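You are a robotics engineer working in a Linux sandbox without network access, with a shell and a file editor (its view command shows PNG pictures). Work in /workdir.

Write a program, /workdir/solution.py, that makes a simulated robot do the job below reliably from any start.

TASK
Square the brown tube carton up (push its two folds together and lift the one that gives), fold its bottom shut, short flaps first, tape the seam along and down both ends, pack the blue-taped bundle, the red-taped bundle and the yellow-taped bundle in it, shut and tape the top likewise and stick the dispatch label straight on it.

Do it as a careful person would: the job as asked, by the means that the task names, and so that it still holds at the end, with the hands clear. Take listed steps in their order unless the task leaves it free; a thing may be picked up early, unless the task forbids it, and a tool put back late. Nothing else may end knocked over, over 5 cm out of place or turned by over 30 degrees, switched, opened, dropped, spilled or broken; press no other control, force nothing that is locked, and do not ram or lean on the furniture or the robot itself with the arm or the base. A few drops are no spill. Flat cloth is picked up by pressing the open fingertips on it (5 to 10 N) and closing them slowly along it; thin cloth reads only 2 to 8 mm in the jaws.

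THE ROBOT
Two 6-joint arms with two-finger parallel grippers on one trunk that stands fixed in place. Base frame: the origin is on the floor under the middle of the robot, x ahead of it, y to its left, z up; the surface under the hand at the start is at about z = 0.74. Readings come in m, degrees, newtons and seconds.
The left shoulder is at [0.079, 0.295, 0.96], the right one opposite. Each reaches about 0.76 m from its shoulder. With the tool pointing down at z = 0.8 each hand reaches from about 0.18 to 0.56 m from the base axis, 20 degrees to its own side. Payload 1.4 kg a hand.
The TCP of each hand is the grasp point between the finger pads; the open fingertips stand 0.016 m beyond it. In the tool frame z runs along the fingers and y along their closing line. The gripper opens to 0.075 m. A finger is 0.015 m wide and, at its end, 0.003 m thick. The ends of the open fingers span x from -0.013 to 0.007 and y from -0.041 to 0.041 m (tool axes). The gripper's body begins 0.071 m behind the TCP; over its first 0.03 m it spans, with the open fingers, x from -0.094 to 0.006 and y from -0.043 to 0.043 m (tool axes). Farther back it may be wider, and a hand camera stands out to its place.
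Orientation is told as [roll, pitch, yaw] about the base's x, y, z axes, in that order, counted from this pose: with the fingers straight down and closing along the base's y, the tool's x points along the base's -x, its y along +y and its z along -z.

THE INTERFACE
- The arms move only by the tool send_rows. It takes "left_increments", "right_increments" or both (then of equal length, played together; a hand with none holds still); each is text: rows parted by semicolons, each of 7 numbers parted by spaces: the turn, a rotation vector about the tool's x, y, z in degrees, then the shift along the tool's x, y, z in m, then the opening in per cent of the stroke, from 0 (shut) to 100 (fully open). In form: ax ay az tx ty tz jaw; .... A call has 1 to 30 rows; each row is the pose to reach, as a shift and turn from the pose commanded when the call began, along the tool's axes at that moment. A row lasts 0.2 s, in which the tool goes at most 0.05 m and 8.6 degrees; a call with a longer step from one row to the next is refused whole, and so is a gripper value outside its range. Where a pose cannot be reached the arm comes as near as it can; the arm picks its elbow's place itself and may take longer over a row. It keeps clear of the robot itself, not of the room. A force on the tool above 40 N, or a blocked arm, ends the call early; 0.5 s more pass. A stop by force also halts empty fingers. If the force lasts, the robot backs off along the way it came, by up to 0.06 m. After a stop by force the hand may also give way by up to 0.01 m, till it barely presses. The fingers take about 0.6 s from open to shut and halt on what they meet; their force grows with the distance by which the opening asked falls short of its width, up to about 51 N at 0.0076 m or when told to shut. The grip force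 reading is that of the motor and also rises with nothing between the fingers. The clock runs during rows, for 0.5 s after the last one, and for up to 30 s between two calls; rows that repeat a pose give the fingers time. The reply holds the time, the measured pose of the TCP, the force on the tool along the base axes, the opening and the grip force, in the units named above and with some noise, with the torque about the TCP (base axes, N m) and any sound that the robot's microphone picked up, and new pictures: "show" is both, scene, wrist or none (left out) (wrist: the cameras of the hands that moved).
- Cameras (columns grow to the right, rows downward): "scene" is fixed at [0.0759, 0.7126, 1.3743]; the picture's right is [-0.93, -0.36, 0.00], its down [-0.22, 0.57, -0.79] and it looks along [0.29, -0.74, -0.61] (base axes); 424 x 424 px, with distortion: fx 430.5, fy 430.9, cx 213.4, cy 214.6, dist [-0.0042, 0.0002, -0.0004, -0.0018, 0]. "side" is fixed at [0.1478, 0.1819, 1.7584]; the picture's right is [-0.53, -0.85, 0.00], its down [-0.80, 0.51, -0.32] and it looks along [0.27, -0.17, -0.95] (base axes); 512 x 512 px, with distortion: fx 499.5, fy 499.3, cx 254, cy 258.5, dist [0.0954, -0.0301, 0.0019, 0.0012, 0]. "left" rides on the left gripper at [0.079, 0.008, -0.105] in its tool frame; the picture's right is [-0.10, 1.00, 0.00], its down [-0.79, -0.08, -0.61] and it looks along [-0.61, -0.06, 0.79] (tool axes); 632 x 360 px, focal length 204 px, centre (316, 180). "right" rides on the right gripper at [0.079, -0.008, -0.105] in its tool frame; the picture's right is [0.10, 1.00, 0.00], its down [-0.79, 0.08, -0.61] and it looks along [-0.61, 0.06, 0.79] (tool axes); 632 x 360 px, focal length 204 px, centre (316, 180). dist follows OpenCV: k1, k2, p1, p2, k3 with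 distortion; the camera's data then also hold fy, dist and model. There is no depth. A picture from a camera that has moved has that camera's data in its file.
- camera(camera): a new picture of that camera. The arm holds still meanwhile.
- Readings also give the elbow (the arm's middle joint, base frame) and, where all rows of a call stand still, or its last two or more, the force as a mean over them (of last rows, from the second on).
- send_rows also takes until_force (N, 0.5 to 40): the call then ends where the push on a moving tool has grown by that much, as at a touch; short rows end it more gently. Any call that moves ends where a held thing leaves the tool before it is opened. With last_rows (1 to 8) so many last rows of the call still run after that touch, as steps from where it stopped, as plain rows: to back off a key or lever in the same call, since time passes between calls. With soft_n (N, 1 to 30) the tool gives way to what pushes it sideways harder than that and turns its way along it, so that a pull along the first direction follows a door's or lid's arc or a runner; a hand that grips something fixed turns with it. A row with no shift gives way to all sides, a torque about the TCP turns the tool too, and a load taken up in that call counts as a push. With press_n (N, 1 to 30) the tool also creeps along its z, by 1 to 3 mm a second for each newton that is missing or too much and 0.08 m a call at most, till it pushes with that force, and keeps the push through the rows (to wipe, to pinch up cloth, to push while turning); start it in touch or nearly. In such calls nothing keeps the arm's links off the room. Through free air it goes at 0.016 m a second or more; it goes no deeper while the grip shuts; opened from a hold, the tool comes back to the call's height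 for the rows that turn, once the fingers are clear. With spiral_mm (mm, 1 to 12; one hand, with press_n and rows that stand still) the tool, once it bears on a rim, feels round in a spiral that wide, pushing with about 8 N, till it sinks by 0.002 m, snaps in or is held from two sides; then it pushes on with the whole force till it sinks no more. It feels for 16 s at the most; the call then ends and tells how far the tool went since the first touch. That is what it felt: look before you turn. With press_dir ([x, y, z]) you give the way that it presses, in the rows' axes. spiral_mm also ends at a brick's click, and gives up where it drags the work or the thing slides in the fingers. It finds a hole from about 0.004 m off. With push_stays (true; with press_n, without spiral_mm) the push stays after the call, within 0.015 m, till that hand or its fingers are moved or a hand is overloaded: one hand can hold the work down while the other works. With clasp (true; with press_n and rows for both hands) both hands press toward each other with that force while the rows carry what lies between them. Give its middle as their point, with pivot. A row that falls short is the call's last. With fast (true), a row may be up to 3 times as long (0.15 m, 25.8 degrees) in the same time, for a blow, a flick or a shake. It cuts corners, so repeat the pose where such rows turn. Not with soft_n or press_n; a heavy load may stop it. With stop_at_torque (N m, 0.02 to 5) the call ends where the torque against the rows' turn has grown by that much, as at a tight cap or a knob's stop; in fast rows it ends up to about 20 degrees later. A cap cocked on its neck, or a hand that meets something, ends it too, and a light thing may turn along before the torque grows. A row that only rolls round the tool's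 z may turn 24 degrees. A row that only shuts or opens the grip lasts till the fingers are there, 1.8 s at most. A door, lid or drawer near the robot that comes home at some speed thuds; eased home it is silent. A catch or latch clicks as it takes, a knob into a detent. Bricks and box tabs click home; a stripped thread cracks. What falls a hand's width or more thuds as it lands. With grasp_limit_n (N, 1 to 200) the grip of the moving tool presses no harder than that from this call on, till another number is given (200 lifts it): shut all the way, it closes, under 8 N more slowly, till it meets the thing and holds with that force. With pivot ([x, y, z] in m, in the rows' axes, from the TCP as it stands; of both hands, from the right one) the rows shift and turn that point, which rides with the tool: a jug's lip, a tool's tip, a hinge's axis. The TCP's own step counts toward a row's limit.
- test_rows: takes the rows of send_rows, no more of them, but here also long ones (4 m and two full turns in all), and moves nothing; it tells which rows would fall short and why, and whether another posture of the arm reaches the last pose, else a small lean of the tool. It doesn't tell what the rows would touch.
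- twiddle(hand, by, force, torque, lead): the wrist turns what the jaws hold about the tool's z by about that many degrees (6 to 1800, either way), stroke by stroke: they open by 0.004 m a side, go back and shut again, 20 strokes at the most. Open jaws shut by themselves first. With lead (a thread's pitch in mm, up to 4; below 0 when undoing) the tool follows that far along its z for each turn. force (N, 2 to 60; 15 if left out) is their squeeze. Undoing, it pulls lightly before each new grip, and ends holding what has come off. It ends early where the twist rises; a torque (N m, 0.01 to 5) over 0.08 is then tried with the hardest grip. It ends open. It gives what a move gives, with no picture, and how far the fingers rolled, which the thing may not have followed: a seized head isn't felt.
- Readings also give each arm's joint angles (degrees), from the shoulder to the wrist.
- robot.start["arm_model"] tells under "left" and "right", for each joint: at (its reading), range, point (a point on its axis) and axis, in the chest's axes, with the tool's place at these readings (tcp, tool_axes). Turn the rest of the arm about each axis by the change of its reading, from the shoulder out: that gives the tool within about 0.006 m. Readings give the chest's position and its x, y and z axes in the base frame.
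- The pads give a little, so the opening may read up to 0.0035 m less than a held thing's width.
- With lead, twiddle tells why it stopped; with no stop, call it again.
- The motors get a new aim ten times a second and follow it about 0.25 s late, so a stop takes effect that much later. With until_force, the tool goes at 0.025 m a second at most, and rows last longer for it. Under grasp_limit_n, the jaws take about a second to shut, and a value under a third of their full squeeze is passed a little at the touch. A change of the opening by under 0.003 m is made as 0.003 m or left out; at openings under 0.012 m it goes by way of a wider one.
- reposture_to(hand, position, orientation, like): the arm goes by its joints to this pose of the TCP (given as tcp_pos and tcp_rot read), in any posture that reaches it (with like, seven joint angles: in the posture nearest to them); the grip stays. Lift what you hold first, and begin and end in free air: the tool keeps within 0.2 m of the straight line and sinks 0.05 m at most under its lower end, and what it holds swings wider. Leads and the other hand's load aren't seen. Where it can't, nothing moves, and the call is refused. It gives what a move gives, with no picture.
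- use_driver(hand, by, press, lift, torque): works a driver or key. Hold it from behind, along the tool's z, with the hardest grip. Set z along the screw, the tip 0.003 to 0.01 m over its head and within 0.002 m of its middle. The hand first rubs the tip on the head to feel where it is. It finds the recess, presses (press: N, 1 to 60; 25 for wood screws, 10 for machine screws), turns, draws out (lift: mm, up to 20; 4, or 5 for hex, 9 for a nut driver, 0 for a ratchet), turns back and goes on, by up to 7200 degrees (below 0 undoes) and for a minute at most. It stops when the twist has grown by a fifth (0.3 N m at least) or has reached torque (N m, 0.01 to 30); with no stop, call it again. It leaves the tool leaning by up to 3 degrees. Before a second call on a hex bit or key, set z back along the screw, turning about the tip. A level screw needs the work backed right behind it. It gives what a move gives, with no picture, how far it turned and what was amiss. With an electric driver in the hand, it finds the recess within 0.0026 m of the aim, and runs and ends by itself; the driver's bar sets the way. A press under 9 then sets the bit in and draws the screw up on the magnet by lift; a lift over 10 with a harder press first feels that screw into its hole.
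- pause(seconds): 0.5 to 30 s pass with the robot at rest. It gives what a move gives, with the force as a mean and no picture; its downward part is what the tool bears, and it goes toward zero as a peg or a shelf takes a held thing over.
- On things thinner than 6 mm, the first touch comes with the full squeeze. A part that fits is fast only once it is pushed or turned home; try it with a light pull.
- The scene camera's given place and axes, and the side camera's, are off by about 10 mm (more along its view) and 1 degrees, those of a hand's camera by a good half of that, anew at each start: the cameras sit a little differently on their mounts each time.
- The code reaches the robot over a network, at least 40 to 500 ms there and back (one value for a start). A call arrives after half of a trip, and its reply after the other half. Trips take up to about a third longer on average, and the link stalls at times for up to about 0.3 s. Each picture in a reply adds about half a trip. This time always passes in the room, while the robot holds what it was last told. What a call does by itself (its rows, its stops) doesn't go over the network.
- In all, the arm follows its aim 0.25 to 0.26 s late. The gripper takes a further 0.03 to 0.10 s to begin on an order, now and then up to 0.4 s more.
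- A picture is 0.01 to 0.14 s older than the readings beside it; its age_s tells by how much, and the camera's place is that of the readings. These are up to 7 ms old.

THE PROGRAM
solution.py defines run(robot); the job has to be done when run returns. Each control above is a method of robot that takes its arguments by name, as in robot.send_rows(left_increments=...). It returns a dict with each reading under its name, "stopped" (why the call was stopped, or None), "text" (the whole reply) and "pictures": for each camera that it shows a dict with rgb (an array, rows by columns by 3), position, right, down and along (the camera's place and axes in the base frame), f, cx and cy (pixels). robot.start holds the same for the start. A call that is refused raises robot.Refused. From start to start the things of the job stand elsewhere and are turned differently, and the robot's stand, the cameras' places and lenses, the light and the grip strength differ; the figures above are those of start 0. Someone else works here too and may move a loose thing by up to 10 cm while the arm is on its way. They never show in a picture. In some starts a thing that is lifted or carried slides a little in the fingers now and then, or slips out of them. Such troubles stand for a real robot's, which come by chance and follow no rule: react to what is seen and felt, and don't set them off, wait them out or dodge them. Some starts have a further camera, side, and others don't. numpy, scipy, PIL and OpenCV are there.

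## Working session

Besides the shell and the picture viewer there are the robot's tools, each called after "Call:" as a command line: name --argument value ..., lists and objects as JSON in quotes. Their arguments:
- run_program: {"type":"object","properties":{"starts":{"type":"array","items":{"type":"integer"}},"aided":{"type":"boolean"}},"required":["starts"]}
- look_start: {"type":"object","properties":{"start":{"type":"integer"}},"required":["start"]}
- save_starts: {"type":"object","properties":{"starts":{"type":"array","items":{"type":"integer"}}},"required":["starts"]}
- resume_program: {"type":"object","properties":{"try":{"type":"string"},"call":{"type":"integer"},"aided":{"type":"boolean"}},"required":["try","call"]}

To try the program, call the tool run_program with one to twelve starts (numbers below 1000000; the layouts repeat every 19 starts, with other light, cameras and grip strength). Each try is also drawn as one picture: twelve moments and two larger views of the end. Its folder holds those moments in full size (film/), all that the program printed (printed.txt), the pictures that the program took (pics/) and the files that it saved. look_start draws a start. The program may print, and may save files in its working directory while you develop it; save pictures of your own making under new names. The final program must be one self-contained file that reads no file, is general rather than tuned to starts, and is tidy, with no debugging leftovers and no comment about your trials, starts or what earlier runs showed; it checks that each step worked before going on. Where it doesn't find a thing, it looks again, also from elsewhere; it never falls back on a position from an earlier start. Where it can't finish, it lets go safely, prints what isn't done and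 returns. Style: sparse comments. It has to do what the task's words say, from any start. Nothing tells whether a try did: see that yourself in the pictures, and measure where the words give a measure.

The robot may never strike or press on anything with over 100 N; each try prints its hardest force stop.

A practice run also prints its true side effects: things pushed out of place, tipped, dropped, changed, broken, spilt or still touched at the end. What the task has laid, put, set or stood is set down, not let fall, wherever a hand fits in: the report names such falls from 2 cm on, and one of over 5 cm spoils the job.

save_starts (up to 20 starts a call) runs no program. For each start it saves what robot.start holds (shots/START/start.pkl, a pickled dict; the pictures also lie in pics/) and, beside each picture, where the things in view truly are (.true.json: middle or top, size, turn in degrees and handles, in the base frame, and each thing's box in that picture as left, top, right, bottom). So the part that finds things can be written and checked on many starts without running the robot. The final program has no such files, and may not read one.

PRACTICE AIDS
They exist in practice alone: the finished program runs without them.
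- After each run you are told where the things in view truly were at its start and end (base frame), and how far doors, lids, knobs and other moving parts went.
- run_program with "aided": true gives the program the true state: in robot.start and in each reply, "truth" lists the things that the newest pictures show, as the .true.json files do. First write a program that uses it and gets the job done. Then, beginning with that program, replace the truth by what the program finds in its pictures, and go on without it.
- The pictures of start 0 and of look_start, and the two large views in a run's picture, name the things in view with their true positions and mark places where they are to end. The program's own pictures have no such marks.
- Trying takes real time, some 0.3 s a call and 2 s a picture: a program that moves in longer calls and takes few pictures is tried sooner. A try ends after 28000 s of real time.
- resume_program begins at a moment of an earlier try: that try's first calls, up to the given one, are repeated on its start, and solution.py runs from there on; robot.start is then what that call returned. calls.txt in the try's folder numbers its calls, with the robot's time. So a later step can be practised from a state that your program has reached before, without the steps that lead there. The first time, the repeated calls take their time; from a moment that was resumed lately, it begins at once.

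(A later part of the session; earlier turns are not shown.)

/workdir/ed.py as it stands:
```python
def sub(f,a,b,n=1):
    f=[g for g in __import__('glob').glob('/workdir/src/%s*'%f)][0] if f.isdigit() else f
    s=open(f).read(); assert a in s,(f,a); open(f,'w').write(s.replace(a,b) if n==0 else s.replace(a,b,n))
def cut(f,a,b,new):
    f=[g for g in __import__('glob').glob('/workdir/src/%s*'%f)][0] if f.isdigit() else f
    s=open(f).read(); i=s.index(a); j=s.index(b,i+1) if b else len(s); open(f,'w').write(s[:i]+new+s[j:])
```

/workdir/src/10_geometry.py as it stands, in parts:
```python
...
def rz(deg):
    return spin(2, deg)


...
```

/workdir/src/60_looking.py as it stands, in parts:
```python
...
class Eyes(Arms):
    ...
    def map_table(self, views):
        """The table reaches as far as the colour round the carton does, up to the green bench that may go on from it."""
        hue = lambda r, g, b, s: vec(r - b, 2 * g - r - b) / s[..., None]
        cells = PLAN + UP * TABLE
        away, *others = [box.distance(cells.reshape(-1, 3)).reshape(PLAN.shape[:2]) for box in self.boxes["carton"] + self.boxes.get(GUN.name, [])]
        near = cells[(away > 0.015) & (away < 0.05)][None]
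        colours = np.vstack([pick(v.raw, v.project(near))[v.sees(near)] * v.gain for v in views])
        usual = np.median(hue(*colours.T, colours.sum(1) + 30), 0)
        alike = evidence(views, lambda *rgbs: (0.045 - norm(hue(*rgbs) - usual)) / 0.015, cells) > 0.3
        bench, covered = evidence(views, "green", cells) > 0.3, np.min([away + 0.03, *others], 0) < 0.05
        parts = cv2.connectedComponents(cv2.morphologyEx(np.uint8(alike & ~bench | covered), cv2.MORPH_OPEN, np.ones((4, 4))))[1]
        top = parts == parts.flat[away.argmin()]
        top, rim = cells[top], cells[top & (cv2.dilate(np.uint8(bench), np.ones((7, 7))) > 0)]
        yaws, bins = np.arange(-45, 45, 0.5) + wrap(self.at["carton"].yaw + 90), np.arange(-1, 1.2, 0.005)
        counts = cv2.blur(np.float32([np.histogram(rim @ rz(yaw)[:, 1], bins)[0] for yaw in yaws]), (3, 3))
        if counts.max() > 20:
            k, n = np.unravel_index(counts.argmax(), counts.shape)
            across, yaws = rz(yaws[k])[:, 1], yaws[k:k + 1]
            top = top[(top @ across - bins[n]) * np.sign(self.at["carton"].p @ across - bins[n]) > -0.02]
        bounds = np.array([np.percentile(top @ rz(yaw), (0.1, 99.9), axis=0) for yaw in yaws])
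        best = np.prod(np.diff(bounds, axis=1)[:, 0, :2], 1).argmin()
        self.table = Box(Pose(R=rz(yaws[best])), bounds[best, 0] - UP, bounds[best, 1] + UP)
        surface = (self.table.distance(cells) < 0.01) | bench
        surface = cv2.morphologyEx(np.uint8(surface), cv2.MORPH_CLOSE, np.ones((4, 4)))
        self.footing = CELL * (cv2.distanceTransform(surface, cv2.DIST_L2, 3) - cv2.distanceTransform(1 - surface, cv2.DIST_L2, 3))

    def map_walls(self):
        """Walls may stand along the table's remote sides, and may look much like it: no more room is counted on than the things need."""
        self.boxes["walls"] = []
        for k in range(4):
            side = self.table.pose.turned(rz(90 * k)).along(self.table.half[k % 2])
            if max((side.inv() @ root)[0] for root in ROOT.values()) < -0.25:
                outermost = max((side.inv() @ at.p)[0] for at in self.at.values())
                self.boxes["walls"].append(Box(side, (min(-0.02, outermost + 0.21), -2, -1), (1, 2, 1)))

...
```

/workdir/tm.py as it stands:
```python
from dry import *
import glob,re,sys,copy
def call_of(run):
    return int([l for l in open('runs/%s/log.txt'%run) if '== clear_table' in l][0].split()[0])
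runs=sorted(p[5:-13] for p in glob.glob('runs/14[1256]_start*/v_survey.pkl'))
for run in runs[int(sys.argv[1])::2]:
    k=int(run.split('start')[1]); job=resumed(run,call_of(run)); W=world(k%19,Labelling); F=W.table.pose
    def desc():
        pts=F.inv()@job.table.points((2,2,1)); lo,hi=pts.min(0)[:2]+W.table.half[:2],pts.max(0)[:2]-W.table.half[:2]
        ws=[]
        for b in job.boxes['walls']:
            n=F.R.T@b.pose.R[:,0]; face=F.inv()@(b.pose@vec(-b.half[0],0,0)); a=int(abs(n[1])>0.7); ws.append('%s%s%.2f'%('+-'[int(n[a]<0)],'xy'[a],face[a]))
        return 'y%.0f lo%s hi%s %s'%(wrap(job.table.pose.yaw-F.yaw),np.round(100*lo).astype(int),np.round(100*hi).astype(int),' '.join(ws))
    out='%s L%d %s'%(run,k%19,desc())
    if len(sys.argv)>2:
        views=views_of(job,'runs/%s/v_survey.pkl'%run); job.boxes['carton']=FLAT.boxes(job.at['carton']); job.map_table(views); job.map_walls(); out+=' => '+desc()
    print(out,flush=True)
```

```bash
cd /workdir && cat > e1.py <<'EOF'
from ed import *
sub('60','''            across, yaws = rz(yaws[k])[:, 1], yaws[k:k + 1]
''','''            across = rz(yaws[k])[:, 1]
''')
sub('60','''> -0.02]''','''> -0.04]''')
sub('60','''min(-0.02, outermost + 0.21)''','''np.clip(-0.02, outermost + 0.16, outermost + 0.21)''')
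EOF
python3 e1.py; (./py tm.py 0 1 > lf0.txt 2>&1 & ./py tm.py 1 1 > lf1.txt 2>&1; wait); cat lf0.txt lf1.txt | sort -k2,2V | sed 's/.*_start//; s/ y-\?[0-9]* lo.*=>//; s/lo\[.*hi\[ *-\?[0-9]* *\(-\?[0-9]*\)\]/\1/' | cut -c1-100 | paste - - - - | head -30
```

```text
38 L0 y-1 1 +x0.31 -y-0.51	57 L0 y-2 1 +x0.33 -y-0.51	76 L0 y-7 4 +x0.29 -y-0.53	95 L0 y-0 1 +x0.32 -y-0.51
39 L1 y1 2 +x0.29 -y-0.51	58 L1 y-0 3 +x0.30 -y-0.51	96 L1 y1 2 +x0.30 -y-0.50	40 L2 y1 3 +x0.34 -y-0.50
59 L2 y2 3 +x0.33 -y-0.48	78 L2 y-0 2 +x0.35 -y-0.50	97 L2 y1 4 +x0.35 -y-0.49	41 L3 y1 1 +x0.32 -y-0.50
60 L3 y1 1 +x0.32 -y-0.49	79 L3 y0 0 +x0.32 -y-0.50	98 L3 y0 1 +x0.30 -y-0.49	99 L4 y0 2 +x0.32 -y-0.48
81 L5 y-0 0 +x0.33 -y-0.50	100 L5 y-0 0 +x0.31 -y-0.50	101 L6 y-0 0 +x0.31 -y-0.50	45 L7 y-0 0 +x0.32 -y-0.52
83 L7 y-0 0 +x0.30 -y-0.50	102 L7 y0 0 +x0.31 -y-0.52	46 L8 y2 2 +x0.33 -y-0.50	65 L8 y1 3 +x0.34 -y-0.49
84 L8 y2 3 +x0.30 -y-0.49	47 L9 y-0 2 +x0.31 -y-0.51	66 L9 y-0 1 +x0.43 -y-0.50	85 L9 y-1 1 +x0.30 -y-0.51
67 L10 y-4 3 +x0.22 -y-0.46	86 L10 y-1 2 +x0.49 -y-0.50	49 L11 y2 3 +x0.35 -y-0.48	68 L11 y4 2 +x0.31 -y-0.48
87 L11 y1 3 +x0.35 -y-0.49	69 L12 y2 3 +x0.31 -y-0.49	88 L12 y-7 13 +x0.31 -y-0.46	70 L13 y1 1 +x0.32 -y-0.50
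89 L13 y-1 2 +x0.32 -y-0.50	52 L14 y1 -5 +x0.32 -y-0.57	71 L14 y1 -5 +x0.31 -y-0.56	90 L14 y1 -5 +x0.32 -y-0.57
91 L15 y0 -1 +x0.29 -y-0.51	35 L16 y0 -6 +x0.32 -y-0.57	92 L16 y-0 -6 +x0.31 -y-0.57	36 L17 y-0 1 +x0.31 -y-0.50
55 L17 y0 1 +x0.32 -y-0.50	93 L17 y0 1 +x0.31 -y-0.50	37 L18 y-1 2 +x0.35 -y-0.50	94 L18 y-1 2 +x0.32 -y-0.50
```

```bash
cd /workdir && ./rg 146_start98 830 905 190 | head -70
```

```text
 830 inspect True C(0.485 0.069 159.2) c91 f[90 90 90 90] share [0.7] n 404 true(0.462 -0.010 0.792 159.0)
 830 taped True 
 830 taped True 
 830 == stick
 830 STICK t=1430
 830 plan labelling 10 [swing=-35 lean=62.7 camera=-0.819 end=0.63 along=-0.000311 pad_yaw=45.7 pad_lean=34.9] 0.4s
 830 plan labelling -47 [swing=5.03 lean=78.5 camera=-0.333 end=0.777 along=-0.0002 pad_yaw=-32.9 pad_lean=34.9] 0.4s
 830 plan labelling 10 [swing=-35 lean=62.7 camera=-0.819 end=0.63 along=-0.000311 pad_yaw=45.7 pad_lean=34.9] 0.4s
 830 TAKE_LABEL left namespace(ease=np.fl t=1430
 832 L[275 399 985.4] f[-0.4 0.2 1.6] r1 w26.1 
 836 check label True (0.750 0.212 44.7) true(0.759 0.217 0.815 -45.0)
 838 L[717 178 812.4] f[3.5 -0.4 -2.] r4 w26.1 
 839 L[718 178 814.0] f[-0.7 0. 0.5] r0 w26.1 
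 <840 stopped in row 1 (left hand): the force on the tool passed its limit at 40 N (the readings are from after the stop); the commanded
 840 L[723 171 830.9] f[0. 0. 0.] r1 w0.0 lab(790 214 815 -35)
 840 TROUBLE in take_label: a move was cut short (stopped in row 1 (left hand): the forc
 840 FREE_HANDS t=1445
 842 L[675 163 890.2] f[-2. 0.5 0.6] r4 w0.0 
 849 locate None C(0.483 0.063 159.2) c90 f[90 93 90 91] share [0.88, 0.59, 0.59, 0.63, 0.66, 0.76, 0.87] n 642 true(0.462 -0.010 0.792 159.0)
 849 plan labelling 12 [swing=-35 lean=60.8 camera=-1 end=0.662 along=-0.000199 pad_yaw=89.7 pad_lean=35.1] 0.4s
 849 plan labelling -46 [swing=4.54 lean=78.3 camera=-1 end=1 along=0.000432 pad_yaw=-65.7 pad_lean=34.9] 0.4s
 849 plan labelling 12 [swing=-35 lean=60.8 camera=-1 end=0.662 along=-0.000199 pad_yaw=89.7 pad_lean=35.1] 0.4s
 849 TAKE_LABEL left namespace(ease=np.fl t=1454
 851 L[394 150 976.1] f[-0.9 1.8 2.2] r1 w26.1 
 861 check label False (0.782 0.211 54.8) true(0.790 0.214 0.815 -35.0)
 861 plan labelling 2 [swing=-35 lean=68 camera=-0.572 end=0.927 along=0.000197 pad_yaw=70.7 pad_lean=34.9] 0.4s
 861 plan labelling -88 [swing=-7.02 lean=78.8 camera=-0.682 end=0.612 along=0.000238 pad_yaw=37.6 pad_lean=35.5] 0.4s
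 861 plan labelling 2 [swing=-35 lean=68 camera=-0.572 end=0.927 along=0.000197 pad_yaw=70.7 pad_lean=34.9] 0.4s
 861 spot (0.449 0.092 138.9) 21 5.5s
 861 SLIDE (0.449 0.092 138.9) t=1471
 861 plan sliding 39 [left_along=-0.0039 left_yaw=-49.3 left_lean=16.6 right_along=0.0378 right_yaw=38 right_lean=31.7] 0.5s
 862 L[627 195 929.4] f[-0.7 -0.3 0.6] r1 w0.0 
 864 R[273 -400 985.4] f[0.5 -0.3 -2.2] r1 w0.0 
 869 inspect True C(0.482 0.062 159.1) c90 f[90 93 90 92] share [0.82] n 600 true(0.462 -0.010 0.792 159.0)
 870 L[395 101 844.9] f[0.5 -0.2 -10.] r9 w0.0 R[550 -6 846.0] f[1. 0.4 -10.6] r10 w0.0 
 871 L[375 155 845.4] f[-0.4 4.2 -7.4] r11 w0.0 R[493 10 846.3] f[-4.6 -0.1 -7.5] r8 w0.0 car(410 28 792 144)
 872 L[383 154 896.9] f[0. 0.4 1.3] r5 w0.0 R[493 2 896.2] f[-0.3 -0.3 1.1] r4 w0.0 
 876 inspect True C(0.450 0.091 143.3) c90 f[90 93 91 93] share [0.87] n 579 true(0.410 0.028 0.792 144.0)
 876 plan labelling 20 [swing=-34.6 lean=65 camera=-0.14 end=0.209 along=0.000492 pad_yaw=105 pad_lean=35.2] 0.4s
 876 plan labelling -88 [swing=-32.5 lean=78.7 camera=0.804 end=-0.618 along=0.000833 pad_yaw=113 pad_lean=35.3] 0.4s
 876 plan labelling 20 [swing=-34.6 lean=65 camera=-0.14 end=0.209 along=0.000492 pad_yaw=105 pad_lean=35.2] 0.4s
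 876 TAKE_LABEL left namespace(ease=np.fl t=1498
 878 L[384 155 897.9] f[0.1 0.2 0.7] r2 w26.1 
 882 check label True (0.782 0.209 55.1) true(0.790 0.214 0.815 -35.0)
 884 L[758 172 813.6] f[1.9 -0. -0.8] r9 w26.1 
 885 L[755 172 810.1] f[3.8 -0. -1.7] r6 w7.8 lab(790 214 818 -35)
 <886 stopped in row 11 (left hand): the held thing left the tool
 886 L[733 128 910.6] f[0. 0. 0.] r2 w0.0 lab(771 212 815 -42) fee(761 234 777 -53)
 886 TROUBLE in move: a move was cut short (stopped in row 11 (left hand): the hel
 886 FREE_HANDS t=1517
 894 locate None C(0.451 0.091 143.8) c91 f[90 93 91 97] share [0.89, 0.61, 0.64, 0.66, 0.74, 0.86, 0.89] n 676 true(0.410 0.028 0.792 144.0)
 894 plan labelling 20 [swing=-35 lean=64.5 camera=-0.622 end=0.624 along=0.000597 pad_yaw=121 pad_lean=35.2] 0.4s
 894 plan labelling -88 [swing=-33 lean=78.6 camera=0.335 end=-0.64 along=0.00187 pad_yaw=180 pad_lean=35.4] 0.4s
 894 plan labelling 20 [swing=-35 lean=64.5 camera=-0.622 end=0.624 along=0.000597 pad_yaw=121 pad_lean=35.2] 0.4s
 894 TAKE_LABEL left namespace(ease=np.fl t=1526
 896 L[364 134 988.2] f[-0.8 0.4 2.5] r1 w26.1 
```

```bash
cd /workdir && cat > e1.py <<'EOF'
from ed import *
sub('60','''            across = rz(yaws[k])[:, 1]
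''','''            across, yaws = rz(yaws[k])[:, 1], yaws[k] + np.arange(-2.5, 2.6, 0.5)
''')
EOF
python3 e1.py; grep -n 'f%s r' dev/runner.py | cut -c1-420; ls runs/146_start98/o_08[3-8]* ; grep -h -A9 "TAKE_LABEL" runs/14[56]_start*/log.txt | grep -v "plan\|TAKE\|^--" | grep -A3 "check label" | grep -v "^--" | cut -c1-110 | sed 's/  */ /g' | paste - - - | cut -c1-250 | head -30; grep -h -B1 "TAKE_LABEL" runs/14[56]_start*/log.txt | grep plan | sed 's/.*labelling//; s/end=.*//' | tr '\n' ';'
```

```text
90:                    log("%4d     " % robot.n + " ".join("%s%s f%s r%.0f w%.1f" % (h[0].upper(), "[%.0f %.0f %.1f]" % tuple(1000 * (self.tool(h) @ TIP)), np.round(self.felt(h), 1), norm(self.reply[h + "_force"]), 1000 * self.width(h)) for h in rows),
runs/146_start98/o_0830.jpg
runs/146_start98/o_0836.jpg
runs/146_start98/o_0849.jpg
runs/146_start98/o_0861.jpg
runs/146_start98/o_0869.jpg
runs/146_start98/o_0876.jpg
runs/146_start98/o_0882.jpg
 763 check label True (0.519 -0.244 0.9) true(0.518 -0.234 0.815 -88.0)	 765 R[478 -249 810.9] f[ 0.6 -0.2 -0.4] r4 w25.9 	 766 R[478 -247 812.4] f[-0.5 -0.4 0.4] r3 w25.9 
 767 R[482 -247 824.0] f[ 2. 0.1 -2.5] r2 w0.3 lab(521 -232 825 -85)	 769 check label True (0.566 -0.415 -14.6) true(0.560 -0.427 0.815 -106.0)	 771 R[527 -403 810.9] f[ 2.7 -1. -1.3] r5 w25.8 
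 772 R[527 -404 812.3] f[ 2.2 -0.7 -0.9] r4 w25.8 	 773 R[529 -404 821.1] f[ 4.9 -1.8 -3.3] r1 w0.0 lab(561 -427 821 -105)	 734 check label True (0.751 0.208 42.7) true(0.759 0.217 0.815 -45.0)
 736 L[716 179 815.8] f[ 4.2 -0.3 -2.2] r2 w26.0 	 737 L[721 178 827.5] f[ 2.2 -0.1 -2.1] r2 w0.2 lab(765 215 826 -48)	 738 L[679 143 933.0] f[-2.9 0.4 1.1] r5 w0.2 lab(715 181 906 -48)
 652 check label True (0.682 -0.308 -0.8) true(0.685 -0.300 0.815 -90.0)	 654 R[639 -308 808.6] f[ 5.2 0.5 -2.4] r5 w25.8 	 655 R[640 -308 810.2] f[ 3.8 0.2 -1.6] r2 w25.8 
 656 R[640 -308 809.7] f[ 4.4 0.3 -1.9] r1 w25.8 	 863 check label True (0.564 -0.181 -19.7) true(0.572 -0.189 0.815 -111.0)	 865 L[530 -160 812.1] f[ 0.6 -0.2 -0.3] r10 w26.0 
 866 L[529 -162 814.7] f[-0.3 0. 0.2] r2 w26.0 	 867 L[532 -163 827.8] f[ 0.3 -0.5 -1.4] r0 w0.3 lab(574 -190 826 -110)	 834 check label True (0.496 -0.322 -8.9) true(0.517 -0.321 0.815 -99.0)
 836 L[453 -312 812.8] f[ 1.1 -1. -0.9] r6 w26.0 	 837 L[451 -313 811.8] f[ 0.3 -0.3 -0.6] r2 w26.0 	 838 L[451 -313 810.8] f[ 0.7 -0.5 -0.3] r2 w26.0 
 797 check label True (0.723 0.182 45.2) true(0.732 0.166 0.815 -45.0)	 799 L[693 151 813.3] f[ 2. -0.2 -1.2] r4 w26.0 	 800 L[697 149 826.3] f[ 4.4 -0.7 -3.2] r9 w0.2 lab(739 164 827 -47)
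 801 L[657 113 931.6] f[-2.1 0.3 1.1] r2 w0.2 lab(688 128 905 -48)	 661 check label True (0.496 -0.416 -0.8) true(0.500 -0.422 0.815 -91.0)	 663 R[457 -420 809.5] f[-0.5 0.1 0.5] r3 w25.8 
 <664 send_rows> stopped in row 1 (right hand): the force on the tool passed its limit at 40 N (the readings	 664 R[462 -421 826.0] f[0. 0. 0.] r1 w0.0 lab(508 -424 815 -102)	 684 check label False (0.509 -0.425 -11.7) true(0.508 -0.424 0.815 -102.0)
 688 check label True (0.506 -0.417 -10.7) true(0.508 -0.424 0.815 -102.0)	 690 R[465 -416 810.0] f[ 0.3 -0.2 0.4] r3 w25.8 	 691 R[474 -417 826.3] f[ 3.1 -1.4 -4.2] r6 w0.3 lab(516 -430 829 -108)
 692 R[415 -405 929.7] f[-1.4 0.5 1. ] r3 w0.3 lab(447 -411 904 -109)	 946 check label True (0.524 -0.433 16.7) true(0.520 -0.439 0.815 -74.0)	 <948 send_rows> head pan, tilt: [-16.4, 61.1]
 948 R[483 -447 812.8] f[ 3.1 -0.2 -1.9] r3 w25.9 	 <949 send_rows> head pan, tilt: [-16.4, 61.1]	 958 check label True (0.529 -0.433 15.3) true(0.525 -0.439 0.815 -76.0)
 <960 send_rows> head pan, tilt: [-16.4, 61.1]	 960 R[493 -443 812.5] f[ 3.7 -0.5 -2.1] r2 w25.9 	 <961 send_rows> head pan, tilt: [-16.4, 61.1]
 694 check label True (0.579 -0.357 3.2) true(0.584 -0.354 0.815 -87.0)	 696 R[540 -361 810.6] f[ 0.6 -0.2 -0.3] r2 w25.7 	 697 R[541 -365 813.1] f[-1. -0.4 0.6] r2 w25.7 
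 698 R[541 -362 813.9] f[-0.8 0. 0.1] r4 w25.7 	 758 check label True (0.683 -0.310 0.3) true(0.685 -0.300 0.815 -90.0)	 760 R[640 -308 811.6] f[ 4.7 -0.1 -2.1] r3 w25.7 
 761 R[640 -308 811.9] f[ 3.3 0. -1.5] r2 w25.7 	 762 R[641 -308 811.8] f[ 2.6 0. -1. ] r2 w25.7 	 685 check label True (0.628 -0.366 -24.0) true(0.641 -0.356 0.815 -113.0)
 687 R[576 -343 814.3] f[ 0.8 0.2 -0.5] r2 w25.8 	 688 R[577 -342 814.7] f[ 1. 0.2 -0.1] r2 w25.8 	 689 R[577 -344 815.0] f[ 0.3 0. -0.1] r1 w25.8 
 775 check label True (0.696 -0.319 -28.2) true(0.714 -0.306 0.815 -117.0)	 777 R[657 -299 814.3] f[ 3.4 -0.8 -1.8] r4 w25.9 bea(145 480 744 180)	 778 R[658 -297 815.0] f[ 1.5 -0.2 -0.8] r1 w25.9 
 779 R[661 -297 824.0] f[ 2.5 -0.5 -2.4] r2 w0.0 lab(717 -303 822 -113)	 690 check label True (0.641 -0.385 -20.8) true(0.654 -0.363 0.815 -109.0)	 692 R[600 -370 813.6] f[ 1.9 -0.9 -1.3] r4 w25.7 
 693 R[603 -371 822.9] f[ 3.5 -1.2 -2.7] r4 w0.0 lab(656 -363 821 -109)	 694 R[555 -351 935.5] f[-2.5 0.8 0.6] r4 w0.0 lab(601 -345 910 -108)	 762 check label False (0.585 -0.304 -0.2) true(0.585 -0.300 0.815 -90.0)
 766 check label True (0.585 -0.304 -0.2) true(0.585 -0.300 0.815 -90.0)	 768 R[539 -302 808.3] f[ 1.5 -0.1 -0.8] r3 w25.9 	 769 R[540 -304 809.9] f[0.1 0.3 0.3] r2 w25.9 
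 770 R[542 -304 820.7] f[ 4.1 -0.1 -2.7] r3 w0.0 lab(586 -300 821 -89)	 757 check label True (0.601 -0.366 17.7) true(0.605 -0.357 0.815 -72.0)	 759 R[561 -374 811.9] f[ 0.8 0.2 -0.6] r4 w25.9 
 760 R[561 -376 813.5] f[ 0. -0.1 0.2] r1 w25.9 	 761 R[564 -374 823.6] f[ 1.8 -0.1 -2.5] r3 w0.0 lab(607 -356 823 -70)	 744 check label True (0.575 -0.352 -3.4) true(0.587 -0.348 0.815 -93.0)
 746 R[529 -350 809.4] f[ 2.4 0.3 -1.5] r2 w25.9 	 747 R[530 -351 811.4] f[ 0.4 -0.1 -0.5] r3 w25.9 	 748 R[532 -352 821.6] f[ 4. -0.3 -2.7] r2 w0.2 lab(588 -348 823 -93)
 985 check label True (0.564 -0.420 -14.7) true(0.560 -0.427 0.815 -106.0)	 987 R[528 -406 810.2] f[ 2.8 -1.1 -1.5] r2 w25.7 	 988 R[528 -405 810.5] f[ 2.4 -1.1 -1.2] r4 w25.7 
 989 R[528 -407 810.5] f[ 2.7 -1.1 -1.4] r1 w25.7 	 836 check label True (0.750 0.212 44.7) true(0.759 0.217 0.815 -45.0)	 838 L[717 178 812.4] f[ 3.5 -0.4 -2. ] r4 w26.1 
 839 L[718 178 814.0] f[-0.7 0. 0.5] r0 w26.1 	 <840 send_rows> stopped in row 1 (left hand): the force on the tool passed its limit at 40 N (the readings 	 861 check label False (0.782 0.211 54.8) true(0.790 0.214 0.815 -35.0)
 861 spot (0.449 0.092 138.9) 21 5.5s	 861 SLIDE (0.449 0.092 138.9) t=1471	 862 L[627 195 929.4] f[-0.7 -0.3 0.6] r1 w0.0 
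 23 [swing=21.6 lean=65.1 camera=-0.256 ; 31 [swing=3.58 lean=69.7 camera=-1 ; 19 [swing=-32.3 lean=65.7 camera=-0.45 ; 25 [swing=23.3 lean=69.5 camera=-0.324 ; 15 [swing=4.89 lean=60 camera=0.594 ; 22 [swing=-6.91 lean=76.1 camera=-0.928 ; 7 [swing=-35 lean=63.8 camera=-0.168 ; 18 [swing=-28.2 lean=58 camera=0.589 ; 14 [swing=-27.5 lean=58 camera=0.939 ; 18 [swing=-28 lean=58 camera=1 ; 19 [swing=-27.4 lean=58 camera=0.948 ; 18 [swing=-27.2 lean=58 camera=1 ; 21 [swing=23.8 lean=72.5 camera=-0.616 ; 30 [swing=15.4 lean=69.4 camera=-0.935 ; 5 [swing=35 lean=80 camera=0.602 ; 28 [swing=24.9 lean=69.3 camera=-0.86 ; 32 [swing=9.23 lean=70.3 camera=-0.177 ; 32 [swing=8.11 lean=69 camera=-1 ; 31 [swing=7.63 lean=69.3 camera=-0.747 ; 8 [swing=11.6 lean=68.1 camera=-1 ; 29 [swing=-8.51 lean=65.8 camera=1 ; 27 [swing=6.6 lean=70.6 camera=-0.446 ; 10 [swing=-35 lean=62.7 camera=-0.819 ; 12 [swing=-35 lean=60.8 camera=-1 ; 20 [swing=-34.6 lean=65 camera=-0.14 ; 20 [swing=-35 lean=64.5 camera=-0.622 ; 19 [swing=-31.4 lean=65.6 camera=-0.917 ; 19 [swing=-32.6 lean=65.3 camera=-0.472 ; 17 [swing=-21.8 lean=65.2 camera=-0.76 ; 16 [swing=-23.2 lean=65 camera=-0.205 ; 15 [swing=-21.5 lean=61.7 camera=-0.359 ; 15 [swing=-19.1 lean=62.3 camera=-0.487 ; 15 [swing=-15.9 lean=61.4 camera=-0.799 ; 25 [swing=-9.46 lean=62.8 camera=-0.472 ;
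```

```bash
cd /workdir; wc -l src/*.py; ls runs 2>/dev/null | tail -5; ls | head -80
```

```text
   197 src/10_geometry.py
   182 src/20_arm.py
   194 src/30_motion.py
   227 src/40_sight.py
   144 src/50_things.py
   241 src/60_looking.py
   326 src/65_planning.py
   277 src/70_opening.py
   463 src/80_closing.py
   261 src/90_packing.py
    16 src/95_run.py
  2528 total
146_start95
146_start96
146_start97
146_start98
146_start99
__pycache__
body_rows.pkl
col.py
cr.py
crop.py
cs.py
dev
dry.py
e1.py
e2.py
ed.py
er.py
exp
feas.py
fing.py
fitk.py
gfit.py
gfit2.py
go.py
ins.py
lay.py
lf.py
lf0.txt
lf1.txt
lg
lib.py
mk.sh
mont.py
old
ov.py
p.py
pc.py
pics
plan.py
py
q1.py
q2.py
q3.py
reg.py
rg
rs.py
runs
shots
sm.py
solution.py
src
start0
study.py
study2.py
sv.py
t.py
t0.py
t1.py
t2.py
t3.py
t4.py
t5.py
th.py
tk.py
tl
tl.py
tm.py
tp.py
tq.py
tr.npy
tr.py
ty.py
v
```

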